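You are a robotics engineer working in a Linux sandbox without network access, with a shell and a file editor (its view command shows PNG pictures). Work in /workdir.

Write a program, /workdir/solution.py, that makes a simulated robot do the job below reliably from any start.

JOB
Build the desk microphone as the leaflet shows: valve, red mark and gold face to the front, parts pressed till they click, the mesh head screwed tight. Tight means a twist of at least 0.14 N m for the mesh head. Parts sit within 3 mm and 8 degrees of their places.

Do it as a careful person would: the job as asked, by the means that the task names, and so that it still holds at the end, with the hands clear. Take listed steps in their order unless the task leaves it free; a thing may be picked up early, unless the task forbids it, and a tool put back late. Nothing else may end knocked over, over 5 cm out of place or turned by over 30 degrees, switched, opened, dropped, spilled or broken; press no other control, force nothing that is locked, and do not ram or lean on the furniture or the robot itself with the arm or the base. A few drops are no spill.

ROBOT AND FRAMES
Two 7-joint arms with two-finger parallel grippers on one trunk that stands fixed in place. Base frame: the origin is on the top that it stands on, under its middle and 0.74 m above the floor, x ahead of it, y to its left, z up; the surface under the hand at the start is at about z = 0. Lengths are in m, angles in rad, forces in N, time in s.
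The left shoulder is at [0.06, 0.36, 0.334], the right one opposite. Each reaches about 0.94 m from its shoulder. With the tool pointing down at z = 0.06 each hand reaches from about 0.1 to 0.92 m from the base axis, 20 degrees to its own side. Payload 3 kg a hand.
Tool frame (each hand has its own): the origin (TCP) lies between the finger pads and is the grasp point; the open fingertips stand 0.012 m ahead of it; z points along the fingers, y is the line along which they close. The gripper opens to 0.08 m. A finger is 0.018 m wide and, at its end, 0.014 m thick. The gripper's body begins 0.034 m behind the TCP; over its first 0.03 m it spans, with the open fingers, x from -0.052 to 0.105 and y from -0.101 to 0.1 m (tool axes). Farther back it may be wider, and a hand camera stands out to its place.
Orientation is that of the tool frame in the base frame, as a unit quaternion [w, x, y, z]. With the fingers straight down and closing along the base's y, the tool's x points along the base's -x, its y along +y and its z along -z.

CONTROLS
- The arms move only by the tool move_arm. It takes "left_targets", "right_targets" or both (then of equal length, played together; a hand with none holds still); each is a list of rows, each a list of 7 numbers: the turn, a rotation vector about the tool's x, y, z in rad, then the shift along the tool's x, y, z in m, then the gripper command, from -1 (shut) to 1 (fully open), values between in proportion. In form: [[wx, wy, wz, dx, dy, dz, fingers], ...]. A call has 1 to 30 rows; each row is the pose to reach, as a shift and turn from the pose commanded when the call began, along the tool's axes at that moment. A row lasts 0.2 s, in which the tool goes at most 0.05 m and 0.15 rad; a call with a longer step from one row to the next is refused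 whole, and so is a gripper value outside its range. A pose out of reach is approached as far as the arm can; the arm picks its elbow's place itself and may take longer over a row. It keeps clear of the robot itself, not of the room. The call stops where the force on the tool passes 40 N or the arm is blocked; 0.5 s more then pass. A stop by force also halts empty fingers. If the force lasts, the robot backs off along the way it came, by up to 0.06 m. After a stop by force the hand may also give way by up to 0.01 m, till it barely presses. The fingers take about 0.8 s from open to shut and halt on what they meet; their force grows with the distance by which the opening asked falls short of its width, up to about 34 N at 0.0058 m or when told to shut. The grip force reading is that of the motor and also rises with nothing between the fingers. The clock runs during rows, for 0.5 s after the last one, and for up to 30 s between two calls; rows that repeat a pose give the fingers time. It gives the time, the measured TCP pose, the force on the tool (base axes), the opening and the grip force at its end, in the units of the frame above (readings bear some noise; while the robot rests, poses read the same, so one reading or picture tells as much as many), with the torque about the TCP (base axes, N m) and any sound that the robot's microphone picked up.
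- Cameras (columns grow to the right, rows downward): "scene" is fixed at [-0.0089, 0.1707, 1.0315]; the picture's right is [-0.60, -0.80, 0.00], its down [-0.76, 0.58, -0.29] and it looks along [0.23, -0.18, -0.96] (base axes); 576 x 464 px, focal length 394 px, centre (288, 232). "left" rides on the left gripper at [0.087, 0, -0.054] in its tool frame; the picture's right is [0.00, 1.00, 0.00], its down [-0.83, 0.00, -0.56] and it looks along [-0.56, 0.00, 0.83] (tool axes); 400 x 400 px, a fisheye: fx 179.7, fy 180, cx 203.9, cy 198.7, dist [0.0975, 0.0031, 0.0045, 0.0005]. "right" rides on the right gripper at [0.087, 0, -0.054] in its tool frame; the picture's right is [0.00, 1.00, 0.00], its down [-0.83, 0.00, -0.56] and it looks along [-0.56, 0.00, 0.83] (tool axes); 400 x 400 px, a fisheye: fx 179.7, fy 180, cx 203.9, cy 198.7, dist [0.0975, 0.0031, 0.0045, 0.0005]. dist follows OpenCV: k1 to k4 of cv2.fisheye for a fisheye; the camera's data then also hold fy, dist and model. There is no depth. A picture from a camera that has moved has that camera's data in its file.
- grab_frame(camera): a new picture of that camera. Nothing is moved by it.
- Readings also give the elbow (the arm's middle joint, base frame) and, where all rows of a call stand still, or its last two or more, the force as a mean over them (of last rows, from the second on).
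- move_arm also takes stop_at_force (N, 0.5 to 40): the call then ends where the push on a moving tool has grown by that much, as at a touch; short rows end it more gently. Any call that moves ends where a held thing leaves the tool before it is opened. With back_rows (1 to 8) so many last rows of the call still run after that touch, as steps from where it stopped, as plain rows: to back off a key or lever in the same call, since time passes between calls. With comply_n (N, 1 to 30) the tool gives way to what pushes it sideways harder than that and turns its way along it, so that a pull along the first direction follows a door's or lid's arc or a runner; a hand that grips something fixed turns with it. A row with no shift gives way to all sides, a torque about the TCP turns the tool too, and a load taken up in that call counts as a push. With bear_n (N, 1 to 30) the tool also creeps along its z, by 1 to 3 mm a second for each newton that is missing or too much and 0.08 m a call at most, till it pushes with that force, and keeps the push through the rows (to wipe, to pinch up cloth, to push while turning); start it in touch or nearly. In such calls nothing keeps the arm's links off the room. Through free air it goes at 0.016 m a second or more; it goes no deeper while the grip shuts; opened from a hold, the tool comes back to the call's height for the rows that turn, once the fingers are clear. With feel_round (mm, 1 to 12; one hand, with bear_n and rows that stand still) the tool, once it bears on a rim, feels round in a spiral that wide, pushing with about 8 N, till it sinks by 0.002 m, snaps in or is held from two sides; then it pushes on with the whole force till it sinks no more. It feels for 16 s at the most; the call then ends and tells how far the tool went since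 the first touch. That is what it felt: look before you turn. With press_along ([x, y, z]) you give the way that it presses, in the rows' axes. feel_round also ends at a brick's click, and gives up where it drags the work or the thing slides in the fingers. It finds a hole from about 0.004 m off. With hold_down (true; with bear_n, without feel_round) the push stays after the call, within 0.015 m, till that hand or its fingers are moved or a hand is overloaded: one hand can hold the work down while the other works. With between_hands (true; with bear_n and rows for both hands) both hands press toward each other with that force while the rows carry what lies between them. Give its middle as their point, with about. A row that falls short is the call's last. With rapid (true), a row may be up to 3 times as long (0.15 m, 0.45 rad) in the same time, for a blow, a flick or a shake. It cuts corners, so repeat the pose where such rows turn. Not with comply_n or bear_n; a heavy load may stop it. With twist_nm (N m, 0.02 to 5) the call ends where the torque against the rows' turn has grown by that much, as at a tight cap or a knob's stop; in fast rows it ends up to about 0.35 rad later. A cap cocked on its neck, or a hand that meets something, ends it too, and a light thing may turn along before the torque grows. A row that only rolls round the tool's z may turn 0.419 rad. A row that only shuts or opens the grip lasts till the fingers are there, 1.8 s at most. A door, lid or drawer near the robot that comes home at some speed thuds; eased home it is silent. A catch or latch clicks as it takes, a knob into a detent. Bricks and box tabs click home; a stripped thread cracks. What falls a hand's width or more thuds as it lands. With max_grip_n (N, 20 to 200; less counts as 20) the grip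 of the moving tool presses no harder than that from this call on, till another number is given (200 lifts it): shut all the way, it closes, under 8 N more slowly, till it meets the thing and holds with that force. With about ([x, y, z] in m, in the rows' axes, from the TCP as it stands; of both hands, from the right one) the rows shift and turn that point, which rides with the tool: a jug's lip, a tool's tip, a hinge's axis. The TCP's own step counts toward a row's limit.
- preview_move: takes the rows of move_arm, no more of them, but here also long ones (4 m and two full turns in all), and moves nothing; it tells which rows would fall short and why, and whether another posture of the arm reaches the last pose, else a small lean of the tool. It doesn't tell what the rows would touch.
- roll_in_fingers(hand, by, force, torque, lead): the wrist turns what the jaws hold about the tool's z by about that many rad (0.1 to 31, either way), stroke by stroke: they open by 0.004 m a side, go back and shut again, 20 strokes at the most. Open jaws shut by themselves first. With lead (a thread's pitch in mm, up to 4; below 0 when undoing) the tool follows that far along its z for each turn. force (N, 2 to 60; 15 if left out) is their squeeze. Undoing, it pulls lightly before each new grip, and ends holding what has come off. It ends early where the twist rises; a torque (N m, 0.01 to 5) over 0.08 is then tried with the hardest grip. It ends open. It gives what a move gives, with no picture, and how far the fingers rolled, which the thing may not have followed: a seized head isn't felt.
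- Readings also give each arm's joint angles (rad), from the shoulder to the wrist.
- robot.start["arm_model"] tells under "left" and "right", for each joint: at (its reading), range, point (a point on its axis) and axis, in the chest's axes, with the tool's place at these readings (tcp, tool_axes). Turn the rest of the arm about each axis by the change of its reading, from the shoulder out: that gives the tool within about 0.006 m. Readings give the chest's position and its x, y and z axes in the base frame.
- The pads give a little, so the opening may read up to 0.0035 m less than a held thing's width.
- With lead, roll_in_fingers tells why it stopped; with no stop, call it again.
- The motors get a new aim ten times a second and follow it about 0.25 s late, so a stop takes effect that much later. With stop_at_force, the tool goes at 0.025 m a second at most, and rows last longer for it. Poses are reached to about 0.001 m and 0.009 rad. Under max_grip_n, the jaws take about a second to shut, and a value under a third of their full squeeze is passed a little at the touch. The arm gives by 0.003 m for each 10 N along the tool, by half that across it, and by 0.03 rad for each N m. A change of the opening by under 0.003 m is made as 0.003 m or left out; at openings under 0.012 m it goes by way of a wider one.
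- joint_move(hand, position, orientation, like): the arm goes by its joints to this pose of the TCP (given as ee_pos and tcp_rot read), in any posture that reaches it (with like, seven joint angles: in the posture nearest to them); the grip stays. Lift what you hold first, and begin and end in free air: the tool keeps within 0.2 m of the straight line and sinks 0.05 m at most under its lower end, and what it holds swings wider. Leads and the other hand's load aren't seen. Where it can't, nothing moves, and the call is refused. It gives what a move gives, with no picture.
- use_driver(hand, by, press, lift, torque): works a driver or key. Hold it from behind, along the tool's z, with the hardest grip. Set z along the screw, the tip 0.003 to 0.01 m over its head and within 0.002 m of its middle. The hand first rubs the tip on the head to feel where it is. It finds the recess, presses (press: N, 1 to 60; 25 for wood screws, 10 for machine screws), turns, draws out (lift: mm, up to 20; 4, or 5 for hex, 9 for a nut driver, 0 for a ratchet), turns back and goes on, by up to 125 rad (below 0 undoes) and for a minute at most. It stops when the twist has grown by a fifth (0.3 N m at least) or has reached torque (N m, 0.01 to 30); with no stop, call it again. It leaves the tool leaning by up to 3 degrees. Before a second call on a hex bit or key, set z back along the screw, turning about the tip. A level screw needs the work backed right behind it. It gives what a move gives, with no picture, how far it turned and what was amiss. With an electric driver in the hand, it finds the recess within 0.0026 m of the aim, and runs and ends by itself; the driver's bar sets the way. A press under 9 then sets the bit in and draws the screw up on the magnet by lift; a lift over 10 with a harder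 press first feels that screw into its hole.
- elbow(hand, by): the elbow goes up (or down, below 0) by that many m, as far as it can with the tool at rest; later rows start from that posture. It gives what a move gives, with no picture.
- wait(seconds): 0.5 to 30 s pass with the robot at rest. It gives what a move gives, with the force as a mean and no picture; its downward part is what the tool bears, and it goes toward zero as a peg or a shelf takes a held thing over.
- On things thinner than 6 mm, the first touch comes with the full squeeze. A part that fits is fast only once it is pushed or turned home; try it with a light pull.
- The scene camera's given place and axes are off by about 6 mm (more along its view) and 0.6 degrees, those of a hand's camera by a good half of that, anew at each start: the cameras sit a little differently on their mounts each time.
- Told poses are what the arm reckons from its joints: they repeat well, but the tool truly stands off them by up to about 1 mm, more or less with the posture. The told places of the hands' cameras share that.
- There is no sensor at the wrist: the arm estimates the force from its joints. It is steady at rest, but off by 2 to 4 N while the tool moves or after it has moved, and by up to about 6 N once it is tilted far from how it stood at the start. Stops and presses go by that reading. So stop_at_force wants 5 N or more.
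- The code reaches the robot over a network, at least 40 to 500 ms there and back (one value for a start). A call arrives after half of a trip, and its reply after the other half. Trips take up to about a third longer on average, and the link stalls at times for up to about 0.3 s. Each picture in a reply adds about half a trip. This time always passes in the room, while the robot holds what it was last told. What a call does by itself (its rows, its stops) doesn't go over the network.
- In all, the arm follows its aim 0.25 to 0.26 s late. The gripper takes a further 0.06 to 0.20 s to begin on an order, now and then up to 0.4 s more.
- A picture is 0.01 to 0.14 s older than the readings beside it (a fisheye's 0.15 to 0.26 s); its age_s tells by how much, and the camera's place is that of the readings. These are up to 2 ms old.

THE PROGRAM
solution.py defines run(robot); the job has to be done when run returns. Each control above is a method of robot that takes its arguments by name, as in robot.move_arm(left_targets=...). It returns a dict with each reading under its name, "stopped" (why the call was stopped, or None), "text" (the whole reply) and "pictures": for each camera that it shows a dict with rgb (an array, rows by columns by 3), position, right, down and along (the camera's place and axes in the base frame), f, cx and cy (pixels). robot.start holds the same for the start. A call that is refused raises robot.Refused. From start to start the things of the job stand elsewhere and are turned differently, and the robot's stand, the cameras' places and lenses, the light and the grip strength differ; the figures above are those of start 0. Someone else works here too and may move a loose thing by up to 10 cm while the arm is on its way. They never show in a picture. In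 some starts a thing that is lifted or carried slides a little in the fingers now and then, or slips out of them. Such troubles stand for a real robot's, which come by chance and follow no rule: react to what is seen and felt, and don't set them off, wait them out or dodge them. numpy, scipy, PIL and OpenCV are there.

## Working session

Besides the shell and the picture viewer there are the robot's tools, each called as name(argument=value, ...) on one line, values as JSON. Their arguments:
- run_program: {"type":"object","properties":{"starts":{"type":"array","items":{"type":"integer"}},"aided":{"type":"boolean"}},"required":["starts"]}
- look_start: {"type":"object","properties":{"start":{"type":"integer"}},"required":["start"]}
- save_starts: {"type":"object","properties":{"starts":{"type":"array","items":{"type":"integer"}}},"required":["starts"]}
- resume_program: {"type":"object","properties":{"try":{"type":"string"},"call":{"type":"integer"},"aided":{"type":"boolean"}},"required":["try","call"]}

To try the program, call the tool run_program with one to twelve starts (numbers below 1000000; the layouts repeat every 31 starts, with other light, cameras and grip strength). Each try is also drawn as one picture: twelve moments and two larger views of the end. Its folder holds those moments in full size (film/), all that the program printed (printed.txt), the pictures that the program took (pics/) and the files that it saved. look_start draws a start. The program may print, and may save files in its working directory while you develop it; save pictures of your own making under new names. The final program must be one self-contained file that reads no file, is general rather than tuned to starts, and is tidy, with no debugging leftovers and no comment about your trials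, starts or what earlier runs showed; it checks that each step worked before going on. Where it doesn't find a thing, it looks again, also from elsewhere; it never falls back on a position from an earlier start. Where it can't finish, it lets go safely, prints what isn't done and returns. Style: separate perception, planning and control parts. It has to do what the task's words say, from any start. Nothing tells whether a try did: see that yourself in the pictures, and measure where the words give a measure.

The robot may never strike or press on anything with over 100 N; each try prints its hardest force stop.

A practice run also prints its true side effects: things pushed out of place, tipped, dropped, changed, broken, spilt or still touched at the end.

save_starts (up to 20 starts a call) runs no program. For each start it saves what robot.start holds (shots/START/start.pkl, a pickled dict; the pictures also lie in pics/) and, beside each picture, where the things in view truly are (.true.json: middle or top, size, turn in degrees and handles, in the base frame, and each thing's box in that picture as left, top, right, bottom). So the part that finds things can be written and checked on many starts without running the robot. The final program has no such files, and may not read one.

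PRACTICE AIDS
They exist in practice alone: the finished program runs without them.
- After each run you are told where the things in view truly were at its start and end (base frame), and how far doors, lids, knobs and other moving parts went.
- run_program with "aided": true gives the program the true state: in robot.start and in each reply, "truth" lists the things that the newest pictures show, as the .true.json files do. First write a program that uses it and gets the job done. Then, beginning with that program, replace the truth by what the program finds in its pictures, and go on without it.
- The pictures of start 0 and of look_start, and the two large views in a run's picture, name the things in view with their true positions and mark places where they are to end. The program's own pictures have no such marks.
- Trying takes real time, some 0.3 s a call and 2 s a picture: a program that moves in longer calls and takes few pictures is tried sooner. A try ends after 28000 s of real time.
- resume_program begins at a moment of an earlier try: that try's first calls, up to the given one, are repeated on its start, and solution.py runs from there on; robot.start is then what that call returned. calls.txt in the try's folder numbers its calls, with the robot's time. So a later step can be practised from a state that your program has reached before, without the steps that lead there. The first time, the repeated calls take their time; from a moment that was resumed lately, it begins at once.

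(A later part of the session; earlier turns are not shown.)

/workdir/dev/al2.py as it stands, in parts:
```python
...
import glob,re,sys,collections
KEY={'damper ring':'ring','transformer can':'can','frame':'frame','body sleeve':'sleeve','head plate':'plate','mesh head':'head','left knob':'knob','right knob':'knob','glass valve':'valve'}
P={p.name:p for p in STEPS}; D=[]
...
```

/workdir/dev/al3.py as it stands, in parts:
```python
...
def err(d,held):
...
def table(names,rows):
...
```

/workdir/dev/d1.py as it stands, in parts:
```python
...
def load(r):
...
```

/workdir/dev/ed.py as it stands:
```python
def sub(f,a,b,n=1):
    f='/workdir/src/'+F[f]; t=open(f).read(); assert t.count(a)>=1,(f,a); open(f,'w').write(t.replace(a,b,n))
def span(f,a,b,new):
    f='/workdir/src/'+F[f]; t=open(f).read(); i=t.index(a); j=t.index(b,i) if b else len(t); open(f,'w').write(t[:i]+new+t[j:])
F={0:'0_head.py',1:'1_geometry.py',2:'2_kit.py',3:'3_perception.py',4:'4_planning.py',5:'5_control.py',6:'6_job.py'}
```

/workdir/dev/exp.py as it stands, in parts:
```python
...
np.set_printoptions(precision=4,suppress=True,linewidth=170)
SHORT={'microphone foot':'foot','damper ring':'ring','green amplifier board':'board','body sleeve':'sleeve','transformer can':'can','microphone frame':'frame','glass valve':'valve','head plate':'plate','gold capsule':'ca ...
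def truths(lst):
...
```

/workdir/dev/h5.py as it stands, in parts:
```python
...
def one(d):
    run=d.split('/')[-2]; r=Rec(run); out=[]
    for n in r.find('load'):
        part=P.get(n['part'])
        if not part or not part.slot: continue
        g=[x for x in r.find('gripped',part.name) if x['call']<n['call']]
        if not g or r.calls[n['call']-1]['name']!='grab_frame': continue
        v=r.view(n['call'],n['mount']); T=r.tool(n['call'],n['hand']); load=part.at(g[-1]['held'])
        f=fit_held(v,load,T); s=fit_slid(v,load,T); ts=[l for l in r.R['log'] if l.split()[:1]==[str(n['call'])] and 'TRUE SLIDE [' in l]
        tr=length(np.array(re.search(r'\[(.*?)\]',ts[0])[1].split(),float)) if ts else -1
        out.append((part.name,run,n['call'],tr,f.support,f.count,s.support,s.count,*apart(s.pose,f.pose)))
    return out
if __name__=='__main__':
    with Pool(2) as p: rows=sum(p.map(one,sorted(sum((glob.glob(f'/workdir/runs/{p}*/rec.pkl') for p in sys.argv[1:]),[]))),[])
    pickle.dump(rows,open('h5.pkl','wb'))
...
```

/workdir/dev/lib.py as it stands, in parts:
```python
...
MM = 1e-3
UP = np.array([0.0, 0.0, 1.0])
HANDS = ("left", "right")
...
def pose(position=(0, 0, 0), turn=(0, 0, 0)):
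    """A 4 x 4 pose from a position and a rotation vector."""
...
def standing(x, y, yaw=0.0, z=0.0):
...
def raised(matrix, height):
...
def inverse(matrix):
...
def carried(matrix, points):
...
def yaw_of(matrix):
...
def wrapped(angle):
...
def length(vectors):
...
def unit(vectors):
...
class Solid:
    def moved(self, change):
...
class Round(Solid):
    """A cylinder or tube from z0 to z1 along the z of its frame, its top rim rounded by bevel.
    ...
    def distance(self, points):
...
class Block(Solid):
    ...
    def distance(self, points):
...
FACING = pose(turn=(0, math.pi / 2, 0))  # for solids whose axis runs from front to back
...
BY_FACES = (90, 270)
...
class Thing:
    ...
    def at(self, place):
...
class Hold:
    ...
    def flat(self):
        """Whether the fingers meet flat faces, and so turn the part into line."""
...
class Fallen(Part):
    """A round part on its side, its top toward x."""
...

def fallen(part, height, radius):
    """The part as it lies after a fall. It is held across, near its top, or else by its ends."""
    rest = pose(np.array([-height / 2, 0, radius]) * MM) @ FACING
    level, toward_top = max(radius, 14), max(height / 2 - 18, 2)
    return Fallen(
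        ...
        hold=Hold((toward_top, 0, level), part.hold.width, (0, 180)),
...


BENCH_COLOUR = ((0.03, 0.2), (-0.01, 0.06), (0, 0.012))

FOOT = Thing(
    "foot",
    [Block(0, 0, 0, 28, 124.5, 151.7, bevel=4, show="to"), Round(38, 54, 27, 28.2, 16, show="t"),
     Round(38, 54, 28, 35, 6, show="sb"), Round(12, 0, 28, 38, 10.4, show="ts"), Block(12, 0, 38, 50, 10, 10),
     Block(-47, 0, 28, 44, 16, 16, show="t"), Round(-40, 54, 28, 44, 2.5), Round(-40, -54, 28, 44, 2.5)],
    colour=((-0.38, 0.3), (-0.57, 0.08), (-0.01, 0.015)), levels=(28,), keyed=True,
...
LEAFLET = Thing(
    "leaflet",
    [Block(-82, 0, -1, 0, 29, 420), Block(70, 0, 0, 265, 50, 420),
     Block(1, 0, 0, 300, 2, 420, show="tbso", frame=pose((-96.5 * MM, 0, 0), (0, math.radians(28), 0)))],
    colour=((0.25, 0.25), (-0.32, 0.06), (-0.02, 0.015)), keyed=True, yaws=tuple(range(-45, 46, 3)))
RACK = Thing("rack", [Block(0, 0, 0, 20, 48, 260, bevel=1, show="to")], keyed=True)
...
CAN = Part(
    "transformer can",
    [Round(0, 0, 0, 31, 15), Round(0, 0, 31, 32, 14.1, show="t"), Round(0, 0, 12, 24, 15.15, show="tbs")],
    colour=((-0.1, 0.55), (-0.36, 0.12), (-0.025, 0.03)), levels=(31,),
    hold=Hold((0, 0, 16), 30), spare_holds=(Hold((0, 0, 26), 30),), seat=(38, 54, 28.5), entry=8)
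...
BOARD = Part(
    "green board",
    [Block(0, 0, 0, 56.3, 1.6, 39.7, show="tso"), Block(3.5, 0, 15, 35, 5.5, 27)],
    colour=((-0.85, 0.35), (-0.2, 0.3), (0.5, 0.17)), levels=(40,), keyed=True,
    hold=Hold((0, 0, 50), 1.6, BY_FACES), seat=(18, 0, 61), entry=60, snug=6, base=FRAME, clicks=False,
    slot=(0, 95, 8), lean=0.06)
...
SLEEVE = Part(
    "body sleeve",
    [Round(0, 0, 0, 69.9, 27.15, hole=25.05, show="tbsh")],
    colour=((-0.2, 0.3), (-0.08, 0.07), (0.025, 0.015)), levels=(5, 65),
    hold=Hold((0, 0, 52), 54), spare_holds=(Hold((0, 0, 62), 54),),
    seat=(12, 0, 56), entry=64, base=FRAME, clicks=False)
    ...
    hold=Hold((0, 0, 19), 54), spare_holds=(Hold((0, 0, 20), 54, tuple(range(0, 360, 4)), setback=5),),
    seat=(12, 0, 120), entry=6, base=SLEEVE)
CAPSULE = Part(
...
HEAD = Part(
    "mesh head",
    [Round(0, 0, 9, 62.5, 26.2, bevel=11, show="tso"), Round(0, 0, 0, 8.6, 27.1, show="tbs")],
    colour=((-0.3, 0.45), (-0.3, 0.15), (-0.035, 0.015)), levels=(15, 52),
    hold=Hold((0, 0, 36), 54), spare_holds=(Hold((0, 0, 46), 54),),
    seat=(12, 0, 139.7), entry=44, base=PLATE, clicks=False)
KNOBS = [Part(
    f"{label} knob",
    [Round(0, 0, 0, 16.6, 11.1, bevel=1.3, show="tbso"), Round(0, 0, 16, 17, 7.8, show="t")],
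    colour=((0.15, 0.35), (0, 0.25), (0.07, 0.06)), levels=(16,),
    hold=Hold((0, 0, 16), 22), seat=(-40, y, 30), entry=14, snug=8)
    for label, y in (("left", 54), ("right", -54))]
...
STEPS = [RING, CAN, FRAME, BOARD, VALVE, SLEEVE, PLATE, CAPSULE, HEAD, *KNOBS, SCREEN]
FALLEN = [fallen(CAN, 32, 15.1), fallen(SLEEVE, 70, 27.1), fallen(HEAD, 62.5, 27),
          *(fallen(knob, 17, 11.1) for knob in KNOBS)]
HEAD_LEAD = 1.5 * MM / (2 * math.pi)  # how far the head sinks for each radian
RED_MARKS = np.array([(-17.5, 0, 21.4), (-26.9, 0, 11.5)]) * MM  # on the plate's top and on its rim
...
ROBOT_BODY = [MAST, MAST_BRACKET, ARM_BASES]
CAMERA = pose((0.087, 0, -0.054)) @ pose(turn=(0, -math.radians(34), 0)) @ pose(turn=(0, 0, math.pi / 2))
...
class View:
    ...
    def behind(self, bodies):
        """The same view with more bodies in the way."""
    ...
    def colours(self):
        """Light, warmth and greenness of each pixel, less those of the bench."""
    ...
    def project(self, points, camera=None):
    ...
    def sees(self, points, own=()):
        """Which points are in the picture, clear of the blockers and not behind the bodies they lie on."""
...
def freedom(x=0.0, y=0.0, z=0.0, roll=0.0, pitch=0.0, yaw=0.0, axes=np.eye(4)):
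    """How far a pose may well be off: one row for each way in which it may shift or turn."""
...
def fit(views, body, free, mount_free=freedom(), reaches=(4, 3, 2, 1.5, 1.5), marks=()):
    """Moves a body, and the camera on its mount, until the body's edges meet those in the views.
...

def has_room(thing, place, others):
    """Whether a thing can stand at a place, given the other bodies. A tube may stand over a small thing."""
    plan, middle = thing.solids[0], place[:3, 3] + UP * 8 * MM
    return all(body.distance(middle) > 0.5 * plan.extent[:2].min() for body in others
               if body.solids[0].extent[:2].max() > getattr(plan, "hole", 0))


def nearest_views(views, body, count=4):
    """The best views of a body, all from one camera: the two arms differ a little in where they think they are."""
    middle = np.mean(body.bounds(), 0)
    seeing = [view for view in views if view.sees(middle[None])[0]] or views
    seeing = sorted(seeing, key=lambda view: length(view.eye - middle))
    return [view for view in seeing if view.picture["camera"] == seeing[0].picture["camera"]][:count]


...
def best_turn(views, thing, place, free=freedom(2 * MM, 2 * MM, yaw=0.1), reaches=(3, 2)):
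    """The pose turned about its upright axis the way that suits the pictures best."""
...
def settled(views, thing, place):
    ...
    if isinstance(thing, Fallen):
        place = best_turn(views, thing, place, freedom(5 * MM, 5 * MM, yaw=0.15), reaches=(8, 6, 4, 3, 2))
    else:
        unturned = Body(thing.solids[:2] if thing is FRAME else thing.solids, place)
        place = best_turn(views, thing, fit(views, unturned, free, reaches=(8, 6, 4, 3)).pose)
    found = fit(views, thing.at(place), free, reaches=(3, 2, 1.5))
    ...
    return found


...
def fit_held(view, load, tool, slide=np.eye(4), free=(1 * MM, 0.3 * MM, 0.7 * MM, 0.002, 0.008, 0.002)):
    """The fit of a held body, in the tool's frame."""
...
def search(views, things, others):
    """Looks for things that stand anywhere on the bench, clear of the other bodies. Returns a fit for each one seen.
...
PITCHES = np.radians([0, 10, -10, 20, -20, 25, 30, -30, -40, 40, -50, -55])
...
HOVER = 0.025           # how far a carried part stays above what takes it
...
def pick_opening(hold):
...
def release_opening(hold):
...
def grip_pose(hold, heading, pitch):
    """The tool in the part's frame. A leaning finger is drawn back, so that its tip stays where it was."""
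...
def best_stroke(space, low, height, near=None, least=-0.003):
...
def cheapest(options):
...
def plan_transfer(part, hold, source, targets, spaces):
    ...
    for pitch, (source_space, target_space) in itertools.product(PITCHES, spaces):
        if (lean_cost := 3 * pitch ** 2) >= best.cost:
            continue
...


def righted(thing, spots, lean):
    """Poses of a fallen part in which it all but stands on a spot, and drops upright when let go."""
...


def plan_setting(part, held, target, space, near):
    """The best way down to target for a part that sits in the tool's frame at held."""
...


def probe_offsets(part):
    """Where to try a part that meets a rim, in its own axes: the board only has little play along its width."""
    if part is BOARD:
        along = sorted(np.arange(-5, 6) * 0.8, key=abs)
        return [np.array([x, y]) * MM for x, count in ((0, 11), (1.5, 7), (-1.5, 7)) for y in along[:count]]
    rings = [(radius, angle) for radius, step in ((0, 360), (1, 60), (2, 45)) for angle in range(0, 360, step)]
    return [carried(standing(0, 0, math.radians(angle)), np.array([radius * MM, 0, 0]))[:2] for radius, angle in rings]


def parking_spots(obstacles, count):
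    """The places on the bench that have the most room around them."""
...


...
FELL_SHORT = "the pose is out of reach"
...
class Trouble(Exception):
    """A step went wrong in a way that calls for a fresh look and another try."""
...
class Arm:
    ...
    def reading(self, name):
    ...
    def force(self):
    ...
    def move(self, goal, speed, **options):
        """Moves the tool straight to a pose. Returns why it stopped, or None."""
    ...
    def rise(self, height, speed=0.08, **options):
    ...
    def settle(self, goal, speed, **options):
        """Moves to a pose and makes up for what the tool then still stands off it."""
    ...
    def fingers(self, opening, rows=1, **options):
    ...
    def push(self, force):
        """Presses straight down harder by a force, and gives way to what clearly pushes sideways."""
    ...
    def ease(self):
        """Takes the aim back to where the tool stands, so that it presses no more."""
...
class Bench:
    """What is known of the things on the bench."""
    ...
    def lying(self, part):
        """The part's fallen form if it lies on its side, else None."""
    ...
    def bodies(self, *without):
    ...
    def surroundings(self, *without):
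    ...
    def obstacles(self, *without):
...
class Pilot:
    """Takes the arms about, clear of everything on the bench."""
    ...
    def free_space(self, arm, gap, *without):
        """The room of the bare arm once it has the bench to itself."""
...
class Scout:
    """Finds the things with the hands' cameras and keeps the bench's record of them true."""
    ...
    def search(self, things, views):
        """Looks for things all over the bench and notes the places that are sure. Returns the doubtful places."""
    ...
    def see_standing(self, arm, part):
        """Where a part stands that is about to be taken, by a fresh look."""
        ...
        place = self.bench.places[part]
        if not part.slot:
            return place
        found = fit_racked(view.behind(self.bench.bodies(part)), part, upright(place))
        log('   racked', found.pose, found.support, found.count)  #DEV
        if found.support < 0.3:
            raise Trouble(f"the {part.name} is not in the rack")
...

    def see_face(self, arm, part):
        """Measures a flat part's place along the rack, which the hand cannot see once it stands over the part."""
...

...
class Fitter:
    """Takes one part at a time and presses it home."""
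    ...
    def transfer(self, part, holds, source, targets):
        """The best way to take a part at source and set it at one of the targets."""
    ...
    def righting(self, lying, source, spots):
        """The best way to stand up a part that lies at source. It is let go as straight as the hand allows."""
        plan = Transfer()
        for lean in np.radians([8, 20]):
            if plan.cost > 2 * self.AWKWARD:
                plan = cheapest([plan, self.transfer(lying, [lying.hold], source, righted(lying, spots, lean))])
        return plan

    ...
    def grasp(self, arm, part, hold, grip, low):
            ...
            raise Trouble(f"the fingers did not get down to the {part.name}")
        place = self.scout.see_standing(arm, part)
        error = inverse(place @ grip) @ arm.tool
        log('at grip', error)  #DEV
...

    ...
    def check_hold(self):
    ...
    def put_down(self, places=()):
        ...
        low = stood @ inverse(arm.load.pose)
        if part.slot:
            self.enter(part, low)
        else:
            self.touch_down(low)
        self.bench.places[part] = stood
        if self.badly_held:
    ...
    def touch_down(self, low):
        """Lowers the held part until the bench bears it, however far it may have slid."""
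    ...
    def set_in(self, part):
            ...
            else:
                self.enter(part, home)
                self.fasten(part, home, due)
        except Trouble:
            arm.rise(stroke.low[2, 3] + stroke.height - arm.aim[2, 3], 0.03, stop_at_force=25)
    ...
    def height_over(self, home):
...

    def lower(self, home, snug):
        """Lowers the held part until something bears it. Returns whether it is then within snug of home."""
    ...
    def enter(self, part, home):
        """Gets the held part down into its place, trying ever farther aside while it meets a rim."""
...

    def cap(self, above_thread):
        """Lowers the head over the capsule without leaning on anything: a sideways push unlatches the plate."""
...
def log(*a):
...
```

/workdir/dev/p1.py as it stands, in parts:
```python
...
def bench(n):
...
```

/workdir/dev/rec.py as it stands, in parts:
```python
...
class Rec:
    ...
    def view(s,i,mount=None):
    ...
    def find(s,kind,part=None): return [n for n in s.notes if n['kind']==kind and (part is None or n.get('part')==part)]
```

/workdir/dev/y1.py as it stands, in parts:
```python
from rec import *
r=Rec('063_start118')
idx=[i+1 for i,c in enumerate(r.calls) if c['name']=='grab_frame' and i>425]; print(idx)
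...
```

View /workdir/dev/m.png

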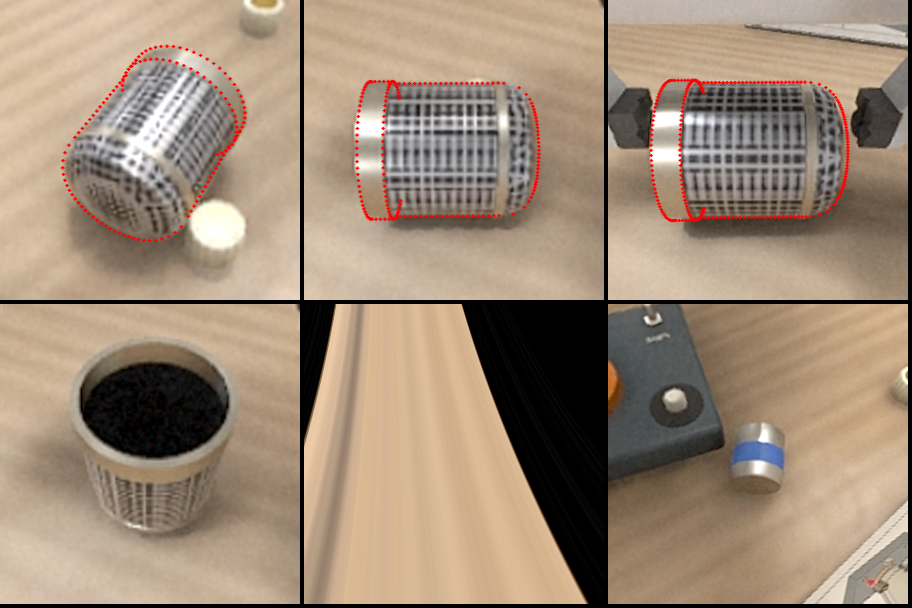

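```bash
cd /workdir/dev; cat > st.py <<'EOF'
"a bench from the truth of a recorded call"
from rec import *
class A:
    def __init__(s,h): s.hand=h; s.barred=[]
class Rg: arms={h:A(h) for h in HANDS}
def bench_at(r,call):
    S=[n for n in r.find('state') if n['call']<=call][-1]; T={t.name:t for t in [FOOT,RACK,LEAFLET,*STEPS]}; B=Bench()
    B.places.update({T[n]:np.array(p) for n,p in S['places'].items()}); B.fitted.update({T[n]:np.array(p) for n,p in S['fitted'].items()}); return B
EOF
python - <<'EOF'
from st import *
r=Rec('065_start136'); last=None
for i,c in enumerate(r.calls,1):
    t=[(x['centre'],x['yaw']) for x in (c.get('reply') or {}).get('truth') or () if x['name'][-4:]=='foot']
    if t and t!=last and i>1000:
        q=c['reply']; print(i,c['name'],t,[(h,q.get(h+'_ee_pos'),q.get(h+'_wrist_force')) for h in HANDS])
    last=t or last
print(*[l[:150] for l in r.R['log'] if 1125<int(l.split()[0])<1145],sep='\n')
for run,T in (('065_start131',standing(0.3606,-0.0269,math.radians(-84.8))),('065_start134',standing(0.3988,0.0054,math.radians(-38)))):
    r=Rec(run); B=bench_at(r,140); del B.places[CAN]; L=FALLEN[0]; B.places[L]=T; F=Fitter(Scout(Pilot(Rg,B))); spots=parking_spots(B.obstacles(L),3); print(spots)
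    for h in [L.hold,*L.spare_holds]:
        print([round(min(best_stroke(F.pilot.free_space(a,pick_opening(h)),T@grip_pose(h,hd,p),0.09).cost for a in Rg.arms.values() for hd in h.headings),1) for p in PITCHES])
    print([round(F.righting(L,standing(*spots[0],y),spots).cost,1) for y in np.radians([0,90,135,180,225,270])])
EOF
```

```text
1090 move_arm [([0.296, -0.082, 0.025], -105.0)] [('left', [0.5137, 0.4119, 0.6635], [-0.4, -0.9, 0.2]), ('right', [0.264, -0.0317, 0.0867], [4.9, 10.6, 4.9])]
1127    0 search fallen left knob [427.8   7.7   0. ] [  0.    0.  -89.5] 0.74 0.37 2
1127    0 righting inf
1127    0 plan fallen left knob left cost 13.33 pitch 10 [ 0.9  0.3 -0.2  2.4 -0.3  0.3  1. ] slack -2
1133    0    check fallen left knob [427.2   7.8   0. ] [  0.    0.  -89.2] 0.87 33
1137    0    check fallen left knob [427.1   7.6   0. ] [  0.    0.  -89.4] 0.66 55
1137    0 at grip [ 0.  -0.2 -0.4] [-0.1  0.  -0.2]
1138 1644 gripped gap 16.6 35.00 [0.6, -1.9, 0.9]
1144    0    TRUE SLIDE None
1144    0    held [-0.3 -0.  -0.5] [ 0. -0. -0.] 0.68 slid [ 0.1 -6.7  1.9] [-25.8  -0.    0. ] 0.78
[array([0.36, 0.24]), array([0.22, 0.1 ]), array([ 0.4 , -0.14])]
[inf, inf, inf, inf, inf, inf, inf, inf, inf, inf, inf, inf]
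[inf, inf, inf, inf, inf, inf, inf, inf, inf, inf, inf, inf]
[inf, inf, inf, inf, inf, inf, inf, inf, inf, inf, inf, inf]
[np.float64(6.0), np.float64(7.7), np.float64(8.7), np.float64(7.0), np.float64(7.4), np.float64(3.6)]
[array([0.3 , 0.12]), array([0.18, 0.04]), array([0.24, 0.1 ])]
[inf, np.float64(12.2), np.float64(12.1), inf, np.float64(11.4), inf, inf, inf, inf, inf, inf, inf]
[inf, inf, inf, inf, inf, inf, inf, inf, inf, inf, inf, inf]
[np.float64(1.4), np.float64(1.5), np.float64(1.3), inf, np.float64(1.5), inf, inf, np.float64(1.7), inf, inf, inf, inf]
[np.float64(3.0), np.float64(7.6), inf, np.float64(14.6), np.float64(7.7), np.float64(3.4)]
```

```bash
cd /workdir/dev; cat > fl.py <<'EOF'
"episodes in which a part lies on its side: the views taken while it lay"
from st import *
import glob
NAMES={'transformer can':0,'body sleeve':1,'mesh head':2,'cream knob':3}
def episodes(prefixes):
    for d in sorted(sum((glob.glob(f'/workdir/runs/{p}*/rec.pkl') for p in prefixes),[])):
        run=d.split('/')[-2]; r=Rec(run); E={}
        for i,c in enumerate(r.calls,1):
            if c['name']!='grab_frame': continue
            for t in c['reply'].get('truth') or ():
                if t['name'] in NAMES and 80<t.get('tilt',0)<100 and t['centre'][2]<0.03 and t['centre'][1]<0.46:
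                    k=next((k for k in E if k[0]==t['name'] and length(np.subtract(k[1],t['centre']))<0.003),(t['name'],tuple(t['centre']),t['yaw'])); E.setdefault(k,[]).append(i)
        for k,v in E.items(): yield run,r,FALLEN[NAMES[k[0]]],np.array(k[1]),k[2],v
if __name__=='__main__':
    for run,r,L,c,yaw,v in episodes(['063_start118','065']):
        near=sorted(v,key=lambda i:length(r.view(i).eye-c))[:40]; near=[i for i in near if r.view(i).sees(c[None])[0]]
        s=''
        if L.part is CAN:
            for i in near[:3]:
                V=r.view(i); px=V.project(c+UP*0.005).astype(int); w=V.colours[px[1]-5:px[1]+6,px[0]-5:px[0]+6].reshape(-1,3); s+=str(np.median(w[w[:,1]<np.percentile(w[:,1],35)],0).round(2))
        print(run,L.name[-5:],c,yaw,len(v),near[:4],s)
EOF
python fl.py
```

```text
063_start118 leeve [0.265 0.192 0.027] -99.0 36 [523, 438, 487, 469] 
065_start118  head [0.283 0.07  0.026] 18.0 34 [724, 567, 720, 710] 
065_start122 leeve [ 0.382 -0.239  0.027] -93.0 6 [314, 311, 307, 303] 
065_start122 leeve [0.399 0.18  0.027] 90.0 7 [355, 352, 348, 338] 
065_start131 r can [ 0.362 -0.027  0.015] -175.0 58 [283, 143, 187, 190] [-0.42 -1.47 -0.14][-0.24 -0.63 -0.08][-0.14 -1.43 -0.12]
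065_start132 r can [0.305 0.095 0.015] -127.0 26 [238, 212, 216, 242] [ 0.05 -0.1  -0.  ][ 0.04 -0.11 -0.  ][-0.06 -0.12 -0.  ]
065_start132 leeve [ 0.176 -0.216  0.027] 168.0 3 [662, 665, 668] 
065_start132 leeve [ 0.166 -0.247  0.027] 168.0 17 [700, 703, 682, 740] 
065_start132 leeve [ 0.194 -0.291  0.027] -110.0 2 [743, 748] 
065_start133 r can [0.263 0.022 0.015] -158.0 8 [167, 164, 160, 129] [-0.08 -0.5  -0.03][-0.13 -0.5  -0.03][-0.3  -1.43 -0.12]
065_start133 r can [ 0.396 -0.096  0.015] 135.0 5 [201, 198, 194, 187] [-0.64 -1.53 -0.12][-0.65 -1.53 -0.12][-0.34 -1.54 -0.12]
065_start133 leeve [0.371 0.2   0.027] -118.0 5 [439, 443, 435, 431] 
065_start133  knob [0.178 0.122 0.011] 148.0 5 [926, 923, 919, 915] 
065_start134 r can [0.399 0.006 0.015] -129.0 117 [619, 170, 481, 257] [ 0.08 -1.46 -0.14][-0.15 -1.58 -0.12][-0.19 -1.56 -0.13]
065_start136 leeve [0.307 0.356 0.027] 92.0 36 [444, 441, 291, 437] 
065_start136  knob [0.427 0.008 0.011] 2.0 9 [1140, 1137, 1133, 1122] 
065_start136  knob [0.378 0.24  0.011] -180.0 31 [1301, 1297, 1293, 1157] 
```

```bash
cd /workdir/dev; cat > /tmp/e2.py <<'EOF'
from ed import *
sub(2,"[Round(0, 0, 0, 31, 15), Round(0, 0, 31, 32, 14.1, show=\"t\"), Round(0, 0, 12, 24, 15.15, show=\"tbs\")]","[Round(0, 0, 12, 24, 15.15, show=\"tbs\"), Round(0, 0, 0, 31, 15), Round(0, 0, 31, 32, 14.1, show=\"t\")]")
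span(2,'def fallen(part','BENCH_COLOUR','''def fallen(part, height, radius, colour=None, ends=True):
    """The part as it lies after a fall. It is held across, near its top, or else by its ends if they are flat."""
    rest = pose(np.array([-height / 2, 0, radius]) * MM) @ FACING
    level, toward_top = max(radius, 14), max(height / 2 - 18, 2)
    by_ends = (Hold((0, 0, max(level, 2 * radius - 6)), height, BY_FACES),) if ends else ()
    return Fallen(
        f"fallen {part.name}", [solid.moved(rest) for solid in part.solids], colour or part.colour, levels=(radius,),
        keyed=True, yaws=tuple(range(0, 180, 30)), turn_step=20, entry=part.entry, part=part, rest=rest,
        hold=Hold((toward_top, 0, level), part.hold.width, (0, 180)),
        spare_holds=(Hold((-toward_top, 0, level), part.hold.width, (0, 180)), *by_ends))


''')
span(2,'FALLEN = [','HEAD_LEAD','''FALLEN = [fallen(CAN, 32, 15.1, colour=((-0.3, 0.35), (-1.4, 0.25), (-0.12, 0.03))),  # its blue band
          fallen(SLEEVE, 70, 27.1), fallen(HEAD, 62.5, 27, ends=False), *(fallen(knob, 17, 11.1) for knob in KNOBS)]
''')
sub(3,'''        place = best_turn(views, thing, place, freedom(5 * MM, 5 * MM, yaw=0.15), reaches=(8, 6, 4, 3, 2))
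''','''        place = best_turn(views, thing, place, freedom(5 * MM, 5 * MM, yaw=0.15), reaches=(8, 6, 4, 3, 2))
        starts = [place @ standing(shift * MM, 0, yaw) for shift in range(-8, 9, 4) for yaw in (0, math.pi)]
        place = max((fit(views, thing.at(start), free) for start in starts), key=lambda found: found.support).pose
''')
span(3,'def has_room','def nearest_views','''def has_room(thing, place, others):
    """Whether a thing can be at a place, given the other bodies.

    A tube may stand over a small thing, and a fallen part may have pushed one away.
    """
    plan, middle = thing.solids[0], place[:3, 3] + UP * 8 * MM
    small = 0.6 * plan.radius if isinstance(thing, Fallen) else getattr(plan, "hole", 0)
    return all(body.distance(middle) > 0.5 * plan.extent[:2].min() for body in others
               if body.solids[0].extent[:2].max() > small)


''')
EOF
PYTHONPATH=. python /tmp/e2.py; python build.py; cat > fl2.py <<'EOF'
from fl import *
from multiprocessing import Pool
def one(k):
    run,r,L,c,yaw,v=EP[k]; B=bench_at(r,v[0]); part=L.part
    if part in KNOBS: part=[p for p in KNOBS if p not in B.fitted][0]; L=next(x for x in FALLEN if x.part is part)
    B.places.pop(part,None); V=[]; out=[]
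    for i in v[:7]:
        V.append(r.view(i).behind(B.bodies())); S=search(V,[part,L],ROBOT_BODY+B.surroundings())
        for t,f in S.items():
            e=length(f.pose[:2,3]-c[:2])*1000; ok=f.support>=0.6 and f.close>=2 or f.support>=0.4 and f.merit>=0.62 and f.close>=3
            out.append('%s%s%.0f/%.0f %.0f+%.0f/%d'%('*'*ok,'L' if t is L else 'U',e,math.degrees(wrapped(yaw_of(f.pose)-math.radians(yaw+90))) if e<20 else 0,f.support*100,f.colour*100,f.close))
    return '%s %s '%(run[-3:],L.name[-5:])+'  '.join(out)
EP=[e for e in episodes(sys.argv[1:]) if not (e[0].endswith('132') and e[2].part is SLEEVE)]
with Pool(2) as p: print(*p.map(one,range(len(EP)),1),sep='\n')
EOF
time python fl2.py 063_start118 065
```

```text
2298 linesmultiprocessing.pool.RemoteTraceback: 
"""
Traceback (most recent call last):
  File "/workdir/dev/fl2.py", line 11, in one
    out.append('%s%s%.0f/%.0f %.0f+%.0f/%d'%('*'*ok,'L' if t is L else 'U',e,math.degrees(wrapped(yaw_of(f.pose)-math.radians(yaw+90))) if e<20 else 0,f.support*100,f.colour*100,f.close))
                                             ~~~^~~
TypeError: can't multiply sequence by non-int of type 'numpy.bool'
"""

The above exception was the direct cause of the following exception:

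Traceback (most recent call last):
  File "/workdir/dev/fl2.py", line 14, in <module>
    with Pool(2) as p: print(*p.map(one,range(len(EP)),1),sep='\n')
                              ~~~~~^^^^^^^^^^^^^^^^^^^^^^
TypeError: can't multiply sequence by non-int of type 'numpy.bool'

real	0m10.740s
user	0m18.755s
sys	0m0.608s
```

```bash
cd /workdir/dev; sed -i "s/'\*'\*ok/'*'*int(ok)/" fl2.py; time python fl2.py 063_start118 065
```

```text
multiprocessing.pool.RemoteTraceback: 
"""
Traceback (most recent call last):
  File "/workdir/dev/fl2.py", line 4, in one
    run,r,L,c,yaw,v=EP[k]; B=bench_at(r,v[0]); part=L.part
                             ~~~~~~~~^^^^^^^^
  File "/workdir/dev/st.py", line 8, in bench_at
    B.places.update({T[n]:np.array(p) for n,p in S['places'].items()}); B.fitted.update({T[n]:np.array(p) for n,p in S['fitted'].items()}); return B
                     ~^^^
KeyError: 'fallen right knob'
"""

The above exception was the direct cause of the following exception:

Traceback (most recent call last):
  File "/workdir/dev/fl2.py", line 14, in <module>
    with Pool(2) as p: print(*p.map(one,range(len(EP)),1),sep='\n')
                              ~~~~~^^^^^^^^^^^^^^^^^^^^^^
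KeyError: 'fallen right knob'

real	1m28.683s
user	2m37.895s
sys	0m0.718s
```

```bash
cd /workdir/dev; sed -i "s/\[FOOT,RACK,LEAFLET,\*STEPS\]/[FOOT,RACK,LEAFLET,*STEPS,*FALLEN]/" st.py; time python fl2.py 063_start118 065
```

```text
118 leeve L14/-180 51+23/1  L14/-180 51+23/1  L1/0 74+42/0  L0/0 87+43/1  L0/0 87+43/1  *L0/0 86+41/2  L12/-180 44+31/3
118  head L1/180 67+60/0  L1/180 67+60/0  L1/180 67+60/0  L1/180 67+60/0  L1/180 67+60/0  L1/180 67+60/0  L1/180 67+59/0
122 leeve L27/0 39+45/1  L1/180 84+27/1  *L1/180 86+35/2  *L1/-0 82+38/3  *L9/-0 56+45/4  L15/-88 25+48/4
122 leeve L1/-0 73+63/1  *L1/180 81+47/2  *L1/180 81+37/2  *L1/180 81+35/2  *L1/180 79+42/3  *L1/-0 77+33/4  *L1/-0 80+24/4
131 r can L1/-6 75+64/1  *L1/-5 74+56/2  *L1/-5 74+56/2  *L1/-5 74+56/2  *L1/-5 74+56/2  *L1/-5 74+56/2  *L1/-5 74+56/2
132 r can L7/102 58+66/1  *L1/-173 68+57/2  *L5/158 58+38/3  *L5/158 58+38/3  *L5/158 58+38/3  *L5/158 58+38/3  *L0/-179 85+27/4
133 r can L1/-3 80+80/1  L9/-125 45+73/1  L2/-3 63+53/1  L0/6 72+52/1  L0/6 72+52/1  *L1/-0 88+28/4  *L1/-0 88+26/4
133 r can L1/-0 83+72/1  *L1/0 91+57/2  *L1/1 85+58/2  *L2/1 83+62/2  L2/0 85+64/1
133 leeve L1/-1 87+53/1  *L1/180 89+51/2  *L1/180 83+44/3  L18/179 33+36/4  L16/179 38+38/4
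133  knob L0/-4 73+56/1  *L0/-2 82+54/2  *L0/-3 76+55/3  *L1/1 72+32/4  L205/0 55+29/1
134 r can L1/-1 74+73/1  *L1/1 86+44/2  *L1/1 86+44/2  *L1/1 84+39/2  *L1/1 84+39/2  *L1/1 84+39/2  *L1/0 88+36/3
136 leeve L2/1 81+48/1  *L1/180 89+44/2  *L1/-180 93+36/2  *L1/-180 93+36/2  *L1/-0 91+34/2  *L1/180 93+34/2  *L1/180 92+34/2
136  knob L5/-81 60+38/0  L2/-178 80+34/1  L1/-176 68+38/1  *L1/-179 74+41/2  *L0/178 77+39/3  *L1/179 77+39/4  *L1/179 84+39/4
136  knob L0/3 81+58/1  L0/3 81+59/1  L0/3 81+56/1  L0/3 81+56/1  L0/3 81+55/1  L0/3 81+55/1  L0/180 85+55/1
real	2m21.098s
user	4m16.061s
sys	0m0.942s
```

```bash
cd /workdir/dev; cat > /tmp/e3.py <<'EOF'
from ed import *
# planning
sub(4,"if (lean_cost := 3 * pitch ** 2) >= best.cost:","shallow = pitch > 0 and not hold.flat  # the camera then tells distances badly\n        if (lean_cost := (9 if shallow else 3) * pitch ** 2) >= best.cost:")
span(4,'def righted(','def plan_setting','''def righted(thing, spots, share):
    """Poses in which a fallen part drops upright on a spot, leaning by a share of the angle that would tip it."""
    half_height, radius = -thing.rest[0, 3], thing.rest[2, 3]
    rim = pose((radius, 0, 0))
    tipped = rim @ pose(turn=(0, share * math.atan2(radius, half_height), 0)) @ inverse(rim) @ inverse(thing.rest)
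    return [standing(*spot, yaw) @ tipped for spot in spots for yaw in np.radians(np.arange(0, 360, 30))]


''')
span(4,'def probe_offsets','def parking_spots','''def probe_offsets(part):
    """Where to try a part that meets a rim: along the camera's heading, where it is least sure, and across."""
    step = 0.8 if part is BOARD else 1.1
    offsets = [(along * step, across * 1.3) for across, count in ((0, 4.2), (1, 2.5), (-1, 2.5), (2, 0), (-2, 0))
               for along in range(-int(count / step), int(count / step) + 1)]
    return np.array(sorted(offsets, key=lambda offset: math.hypot(offset[0] / 2, offset[1]))) * MM


''')
sub(2,'seat=(12, 0, 120), entry=6, base=SLEEVE)','seat=(12, 0, 120), entry=6, snug=2.8, base=SLEEVE)')
# job
sub(6,'''        for lean in np.radians([8, 20]):
            if plan.cost > 2 * self.AWKWARD:
                plan = cheapest([plan, self.transfer(lying, [lying.hold], source, righted(lying, spots, lean))])
''','''        for share in (0.2, 0.45, 0.7):
            if plan.cost > 1.5 * self.AWKWARD:
                plan = cheapest([plan, self.transfer(lying, [lying.hold], source, righted(lying, spots, share))])
''')
sub(6,'''        if part.slot:
            self.enter(part, low)
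        else:
            self.touch_down(low)
''','''        if not part.slot:
            self.touch_down(low)
        elif not self.lower(part, low):
            self.probe(part, low)
''')
sub(6,'''                self.enter(part, home)
                self.fasten(part, home, due)
''','''                if not self.lower(part, home):
                    home = self.gauge(part, home) if part.slot else home
                    self.probe(part, home)
                self.fasten(part, home, due)
''')
span(6,'    def lower(self, home, snug):','    def cap(self','''    def lower(self, part, home):
        """Lowers the held part until something bears it. Returns whether it is then in its place."""
        arm, snug = self.arm, part.snug * MM
        for _ in range(6):
            stopped = None
            for level, speed in ((0.008, 0.015), (-0.005, 0.008)):
                if not stopped and arm.aim[2, 3] > home[2, 3] + level:
                    stopped = arm.rise(home[2, 3] + level - arm.aim[2, 3], speed, stop_at_force=6)
            touch = self.height_over(home)
            log('touch %.1f' % (touch * 1000), arm.reading('wrist_force'), (arm.tool - home)[:2, 3] * 1000)  #DEV
            if stopped == FELL_SHORT:
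                arm.barred.append(home)
                raise Trouble(stopped)
            if touch > snug:
                arm.push(7)
                arm.push(4)
                log('borne %.1f' % (self.height_over(home) * 1000), arm.reading('wrist_force'), (arm.tool - home)[:2, 3] * 1000)  #DEV
                arm.ease()
            if not snug < self.height_over(home) < touch - 1.5 * MM:
                break
        return self.height_over(home) <= snug or arm.rig.latched > self.bench.latches

    def gauge(self, part, home):
        """Feels beside the hole how far a part has slid, which the camera misses edge on. Returns its true home."""
        arm = self.arm
        top = raised(home, part.entry * MM + min(self.height_over(home) + 3 * MM, HOVER))
        for above in (top, top @ pose((0, 3.5 * MM, 0))):
            arm.move(above, 0.025)
        arm.move(raised(arm.aim, home[2, 3] + (part.entry - 1) * MM - top[2, 3]), 0.008, stop_at_force=6)
        slide = self.height_over(home) - part.entry * MM
        log('gauge %.1f' % (slide * 1000), arm.reading('wrist_force'))  #DEV
        if slide < 2.5 * MM:
            return home
        arm.load = arm.gripped = part.at(inverse(raised(home, slide)) @ home @ arm.load.pose)
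        return raised(home, slide)

    def probe(self, part, home):
        """Gets the held part down into its place, trying ever farther aside while it meets a rim."""
        axes = np.column_stack([unit(np.cross(home[:3, 1], UP)), home[:3, 1]])
        for offset in probe_offsets(part):
            self.arm.rise(0.005, 0.02)
            self.arm.settle(raised(pose(axes @ offset) @ home, self.height_over(home)), 0.01)
            self.check_hold()
            if self.lower(part, home):
                return
        self.badly_held = not part.slot
        raise Trouble(f"the {part.name} does not go in")

    def press(self, part, home, due):
        """Presses ever harder until the latch clicks; a part that has none is pressed down firmly."""
        arm, floor = self.arm, min(self.height_over(home) - 3 * MM, -2.5 * MM)
        P = []  #DEV
        for step in (8, *[3] * 24):
            arm.push(step)
            P.append('%.1f:%.0f,%.0f,%.0f' % (self.height_over(home) * 1000, *arm.force))  #DEV
            pressed = arm.rig.latched >= due and (part.clicks or arm.force[2] >= self.FIRM)
            if pressed or arm.force[2] >= self.HARDEST or self.height_over(home) < floor:
                break
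        log('press', *P)  #DEV
        arm.ease()

    def fasten(self, part, home, due):
        """Presses a part home and opens the fingers. Unless all latches then hold, it is gripped anew as it sits."""
        arm = self.arm
        for _ in range(3):
            self.press(part, home, due)
            arm.fingers(release_opening(self.hold), rows=3)
            if arm.rig.latched >= due:
                return
            arm.rise(max(1.5 * MM - self.height_over(home), 0), 0.02)
            arm.fingers(0)
        self.badly_held = not part.slot
        raise Trouble(f"the {part.name} does not click")

''')
sub(6,'''        place = self.scout.see_standing(arm, part)
        error =''','''        place = self.scout.see_between_fingers(arm, part)
        error =''')
sub(6,'''    def see_face(self, arm, part):''','''    def see_between_fingers(self, arm, part):
        """Like see_standing, from close by. The shallower the view, the less it tells of the part's distance."""
        before, place = self.bench.places[part], self.see_standing(arm, part)
        sight = unit(place[:3, 3] - carried(arm.tool, CAMERA[:3, 3]))
        level, doubt = unit(sight * (1, 1, 0)), 0.2 / (0.2 + sight[2] ** 2)
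        return pose(doubt * ((before - place)[:3, 3] @ level) * level) @ place

    def see_face(self, arm, part):''')
EOF
PYTHONPATH=. python /tmp/e3.py; python build.py; cat > al5.py <<'EOF'
from al3 import *
from multiprocessing import Pool
R={}
def one(d):
    if d['run'] not in R: R.clear(); R[d['run']]=Rec(d['run'])
    r=R[d['run']]; part=P[d['part']]; out=[]; V=r.view(d['last'],d['mount'])
    p1=d['places'][1]; p2=d['Tg']@d['held']; sight=unit(p2[:3,3]-carried(d['Tg'],CAMERA[:3,3])); level=unit(sight*(1,1,0))
    for k,fx in ((0,1),(0.2,1),(0.2,0.6),(0.5,0.6)):
        held=inverse(d['Tg'])@pose(k/(k+sight[2]**2)*((p1-p2)[:3,3]@level)*level)@p2
        out+=[err(d,held),err(d,fit_held(V,part.at(held),d['T'],free=(fx*MM,0.3*MM,0.7*MM,0.002,0.008,0.002)).pose)]
    return out
with Pool(2) as p: rows=p.map(one,D,8)
table([f'{k}:{n}' for k in range(4) for n in ('2nd','hand')],rows)
EOF
python al5.py | grep -E "2nd|pos|alve|~all"; python -c "
from lib import *
print((probe_offsets(BOARD)*1000).round(1).tolist()); print(len(probe_offsets(CAN)))"
```

```text
2320 lines
                            0:2nd     0:hand      1:2nd     1:hand      2:2nd     2:hand      3:2nd     3:hand
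alve mid       n30       0.6±1.3    0.8±1.1    0.3±1.3    0.6±1.2    0.3±1.3    0.5±1.2    0.2±1.3    0.3±1.3 
eeve pos       n2       -2.3±0.7   -2.4±1.1   -2.2±0.7   -2.4±1.1   -2.2±0.7   -2.1±0.9   -2.1±0.8   -2.1±0.8 
head pos       n1       -2.5±0.0   -2.6±0.0   -2.2±0.0   -2.5±0.0   -2.2±0.0   -2.5±0.0   -2.0±0.0   -2.3±0.0 
knob pos       n6       -1.2±1.4   -1.1±1.1   -0.9±1.3   -0.9±1.1   -0.9±1.3   -0.9±1.2   -0.9±1.3   -0.8±1.2 
late pos       n8        1.5±2.0    1.4±1.6    1.2±1.3    1.2±1.1    1.2±1.3    1.3±1.1    1.2±1.1    1.2±1.0 
rame pos       n3       -1.0±0.2   -1.0±0.3   -1.0±0.3   -0.9±0.3   -1.0±0.3   -1.0±0.3   -0.9±0.3   -0.9±0.3 
ring pos       n10      -0.3±1.5   -0.8±1.1   -0.2±0.9   -0.8±0.7   -0.2±0.9   -0.5±0.8   -0.2±0.8   -0.5±0.7 
~all mid       n83     1.10/3.4   1.05/3.3   1.05/3.1   1.03/3.3   1.05/3.1   1.02/3.1   1.03/3.0   1.02/3.0  
~all neg       n125    0.86/2.7   0.74/1.8   0.85/2.6   0.74/1.9   0.85/2.6   0.75/1.8   0.84/2.5   0.75/1.8  
~all pos       n30     1.92/5.2   1.76/4.6   1.50/3.7   1.52/3.6   1.50/3.7   1.49/3.6   1.40/3.3   1.41/3.3  
[[0.0, 0.0], [-0.8, 0.0], [0.8, 0.0], [-1.6, 0.0], [1.6, 0.0], [-2.4, 0.0], [2.4, 0.0], [0.0, 1.3], [0.0, -1.3], [-0.8, 1.3], [0.8, 1.3], [-0.8, -1.3], [0.8, -1.3], [-1.6, 1.3], [1.6, 1.3], [-1.6, -1.3], [1.6, -1.3], [-3.2, 0.0], [3.2, 0.0], [-2.4, 1.3], [2.4, 1.3], [-2.4, -1.3], [2.4, -1.3], [-4.0, 0.0], [4.0, 0.0], [0.0, 2.6], [0.0, -2.6]]
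19
```

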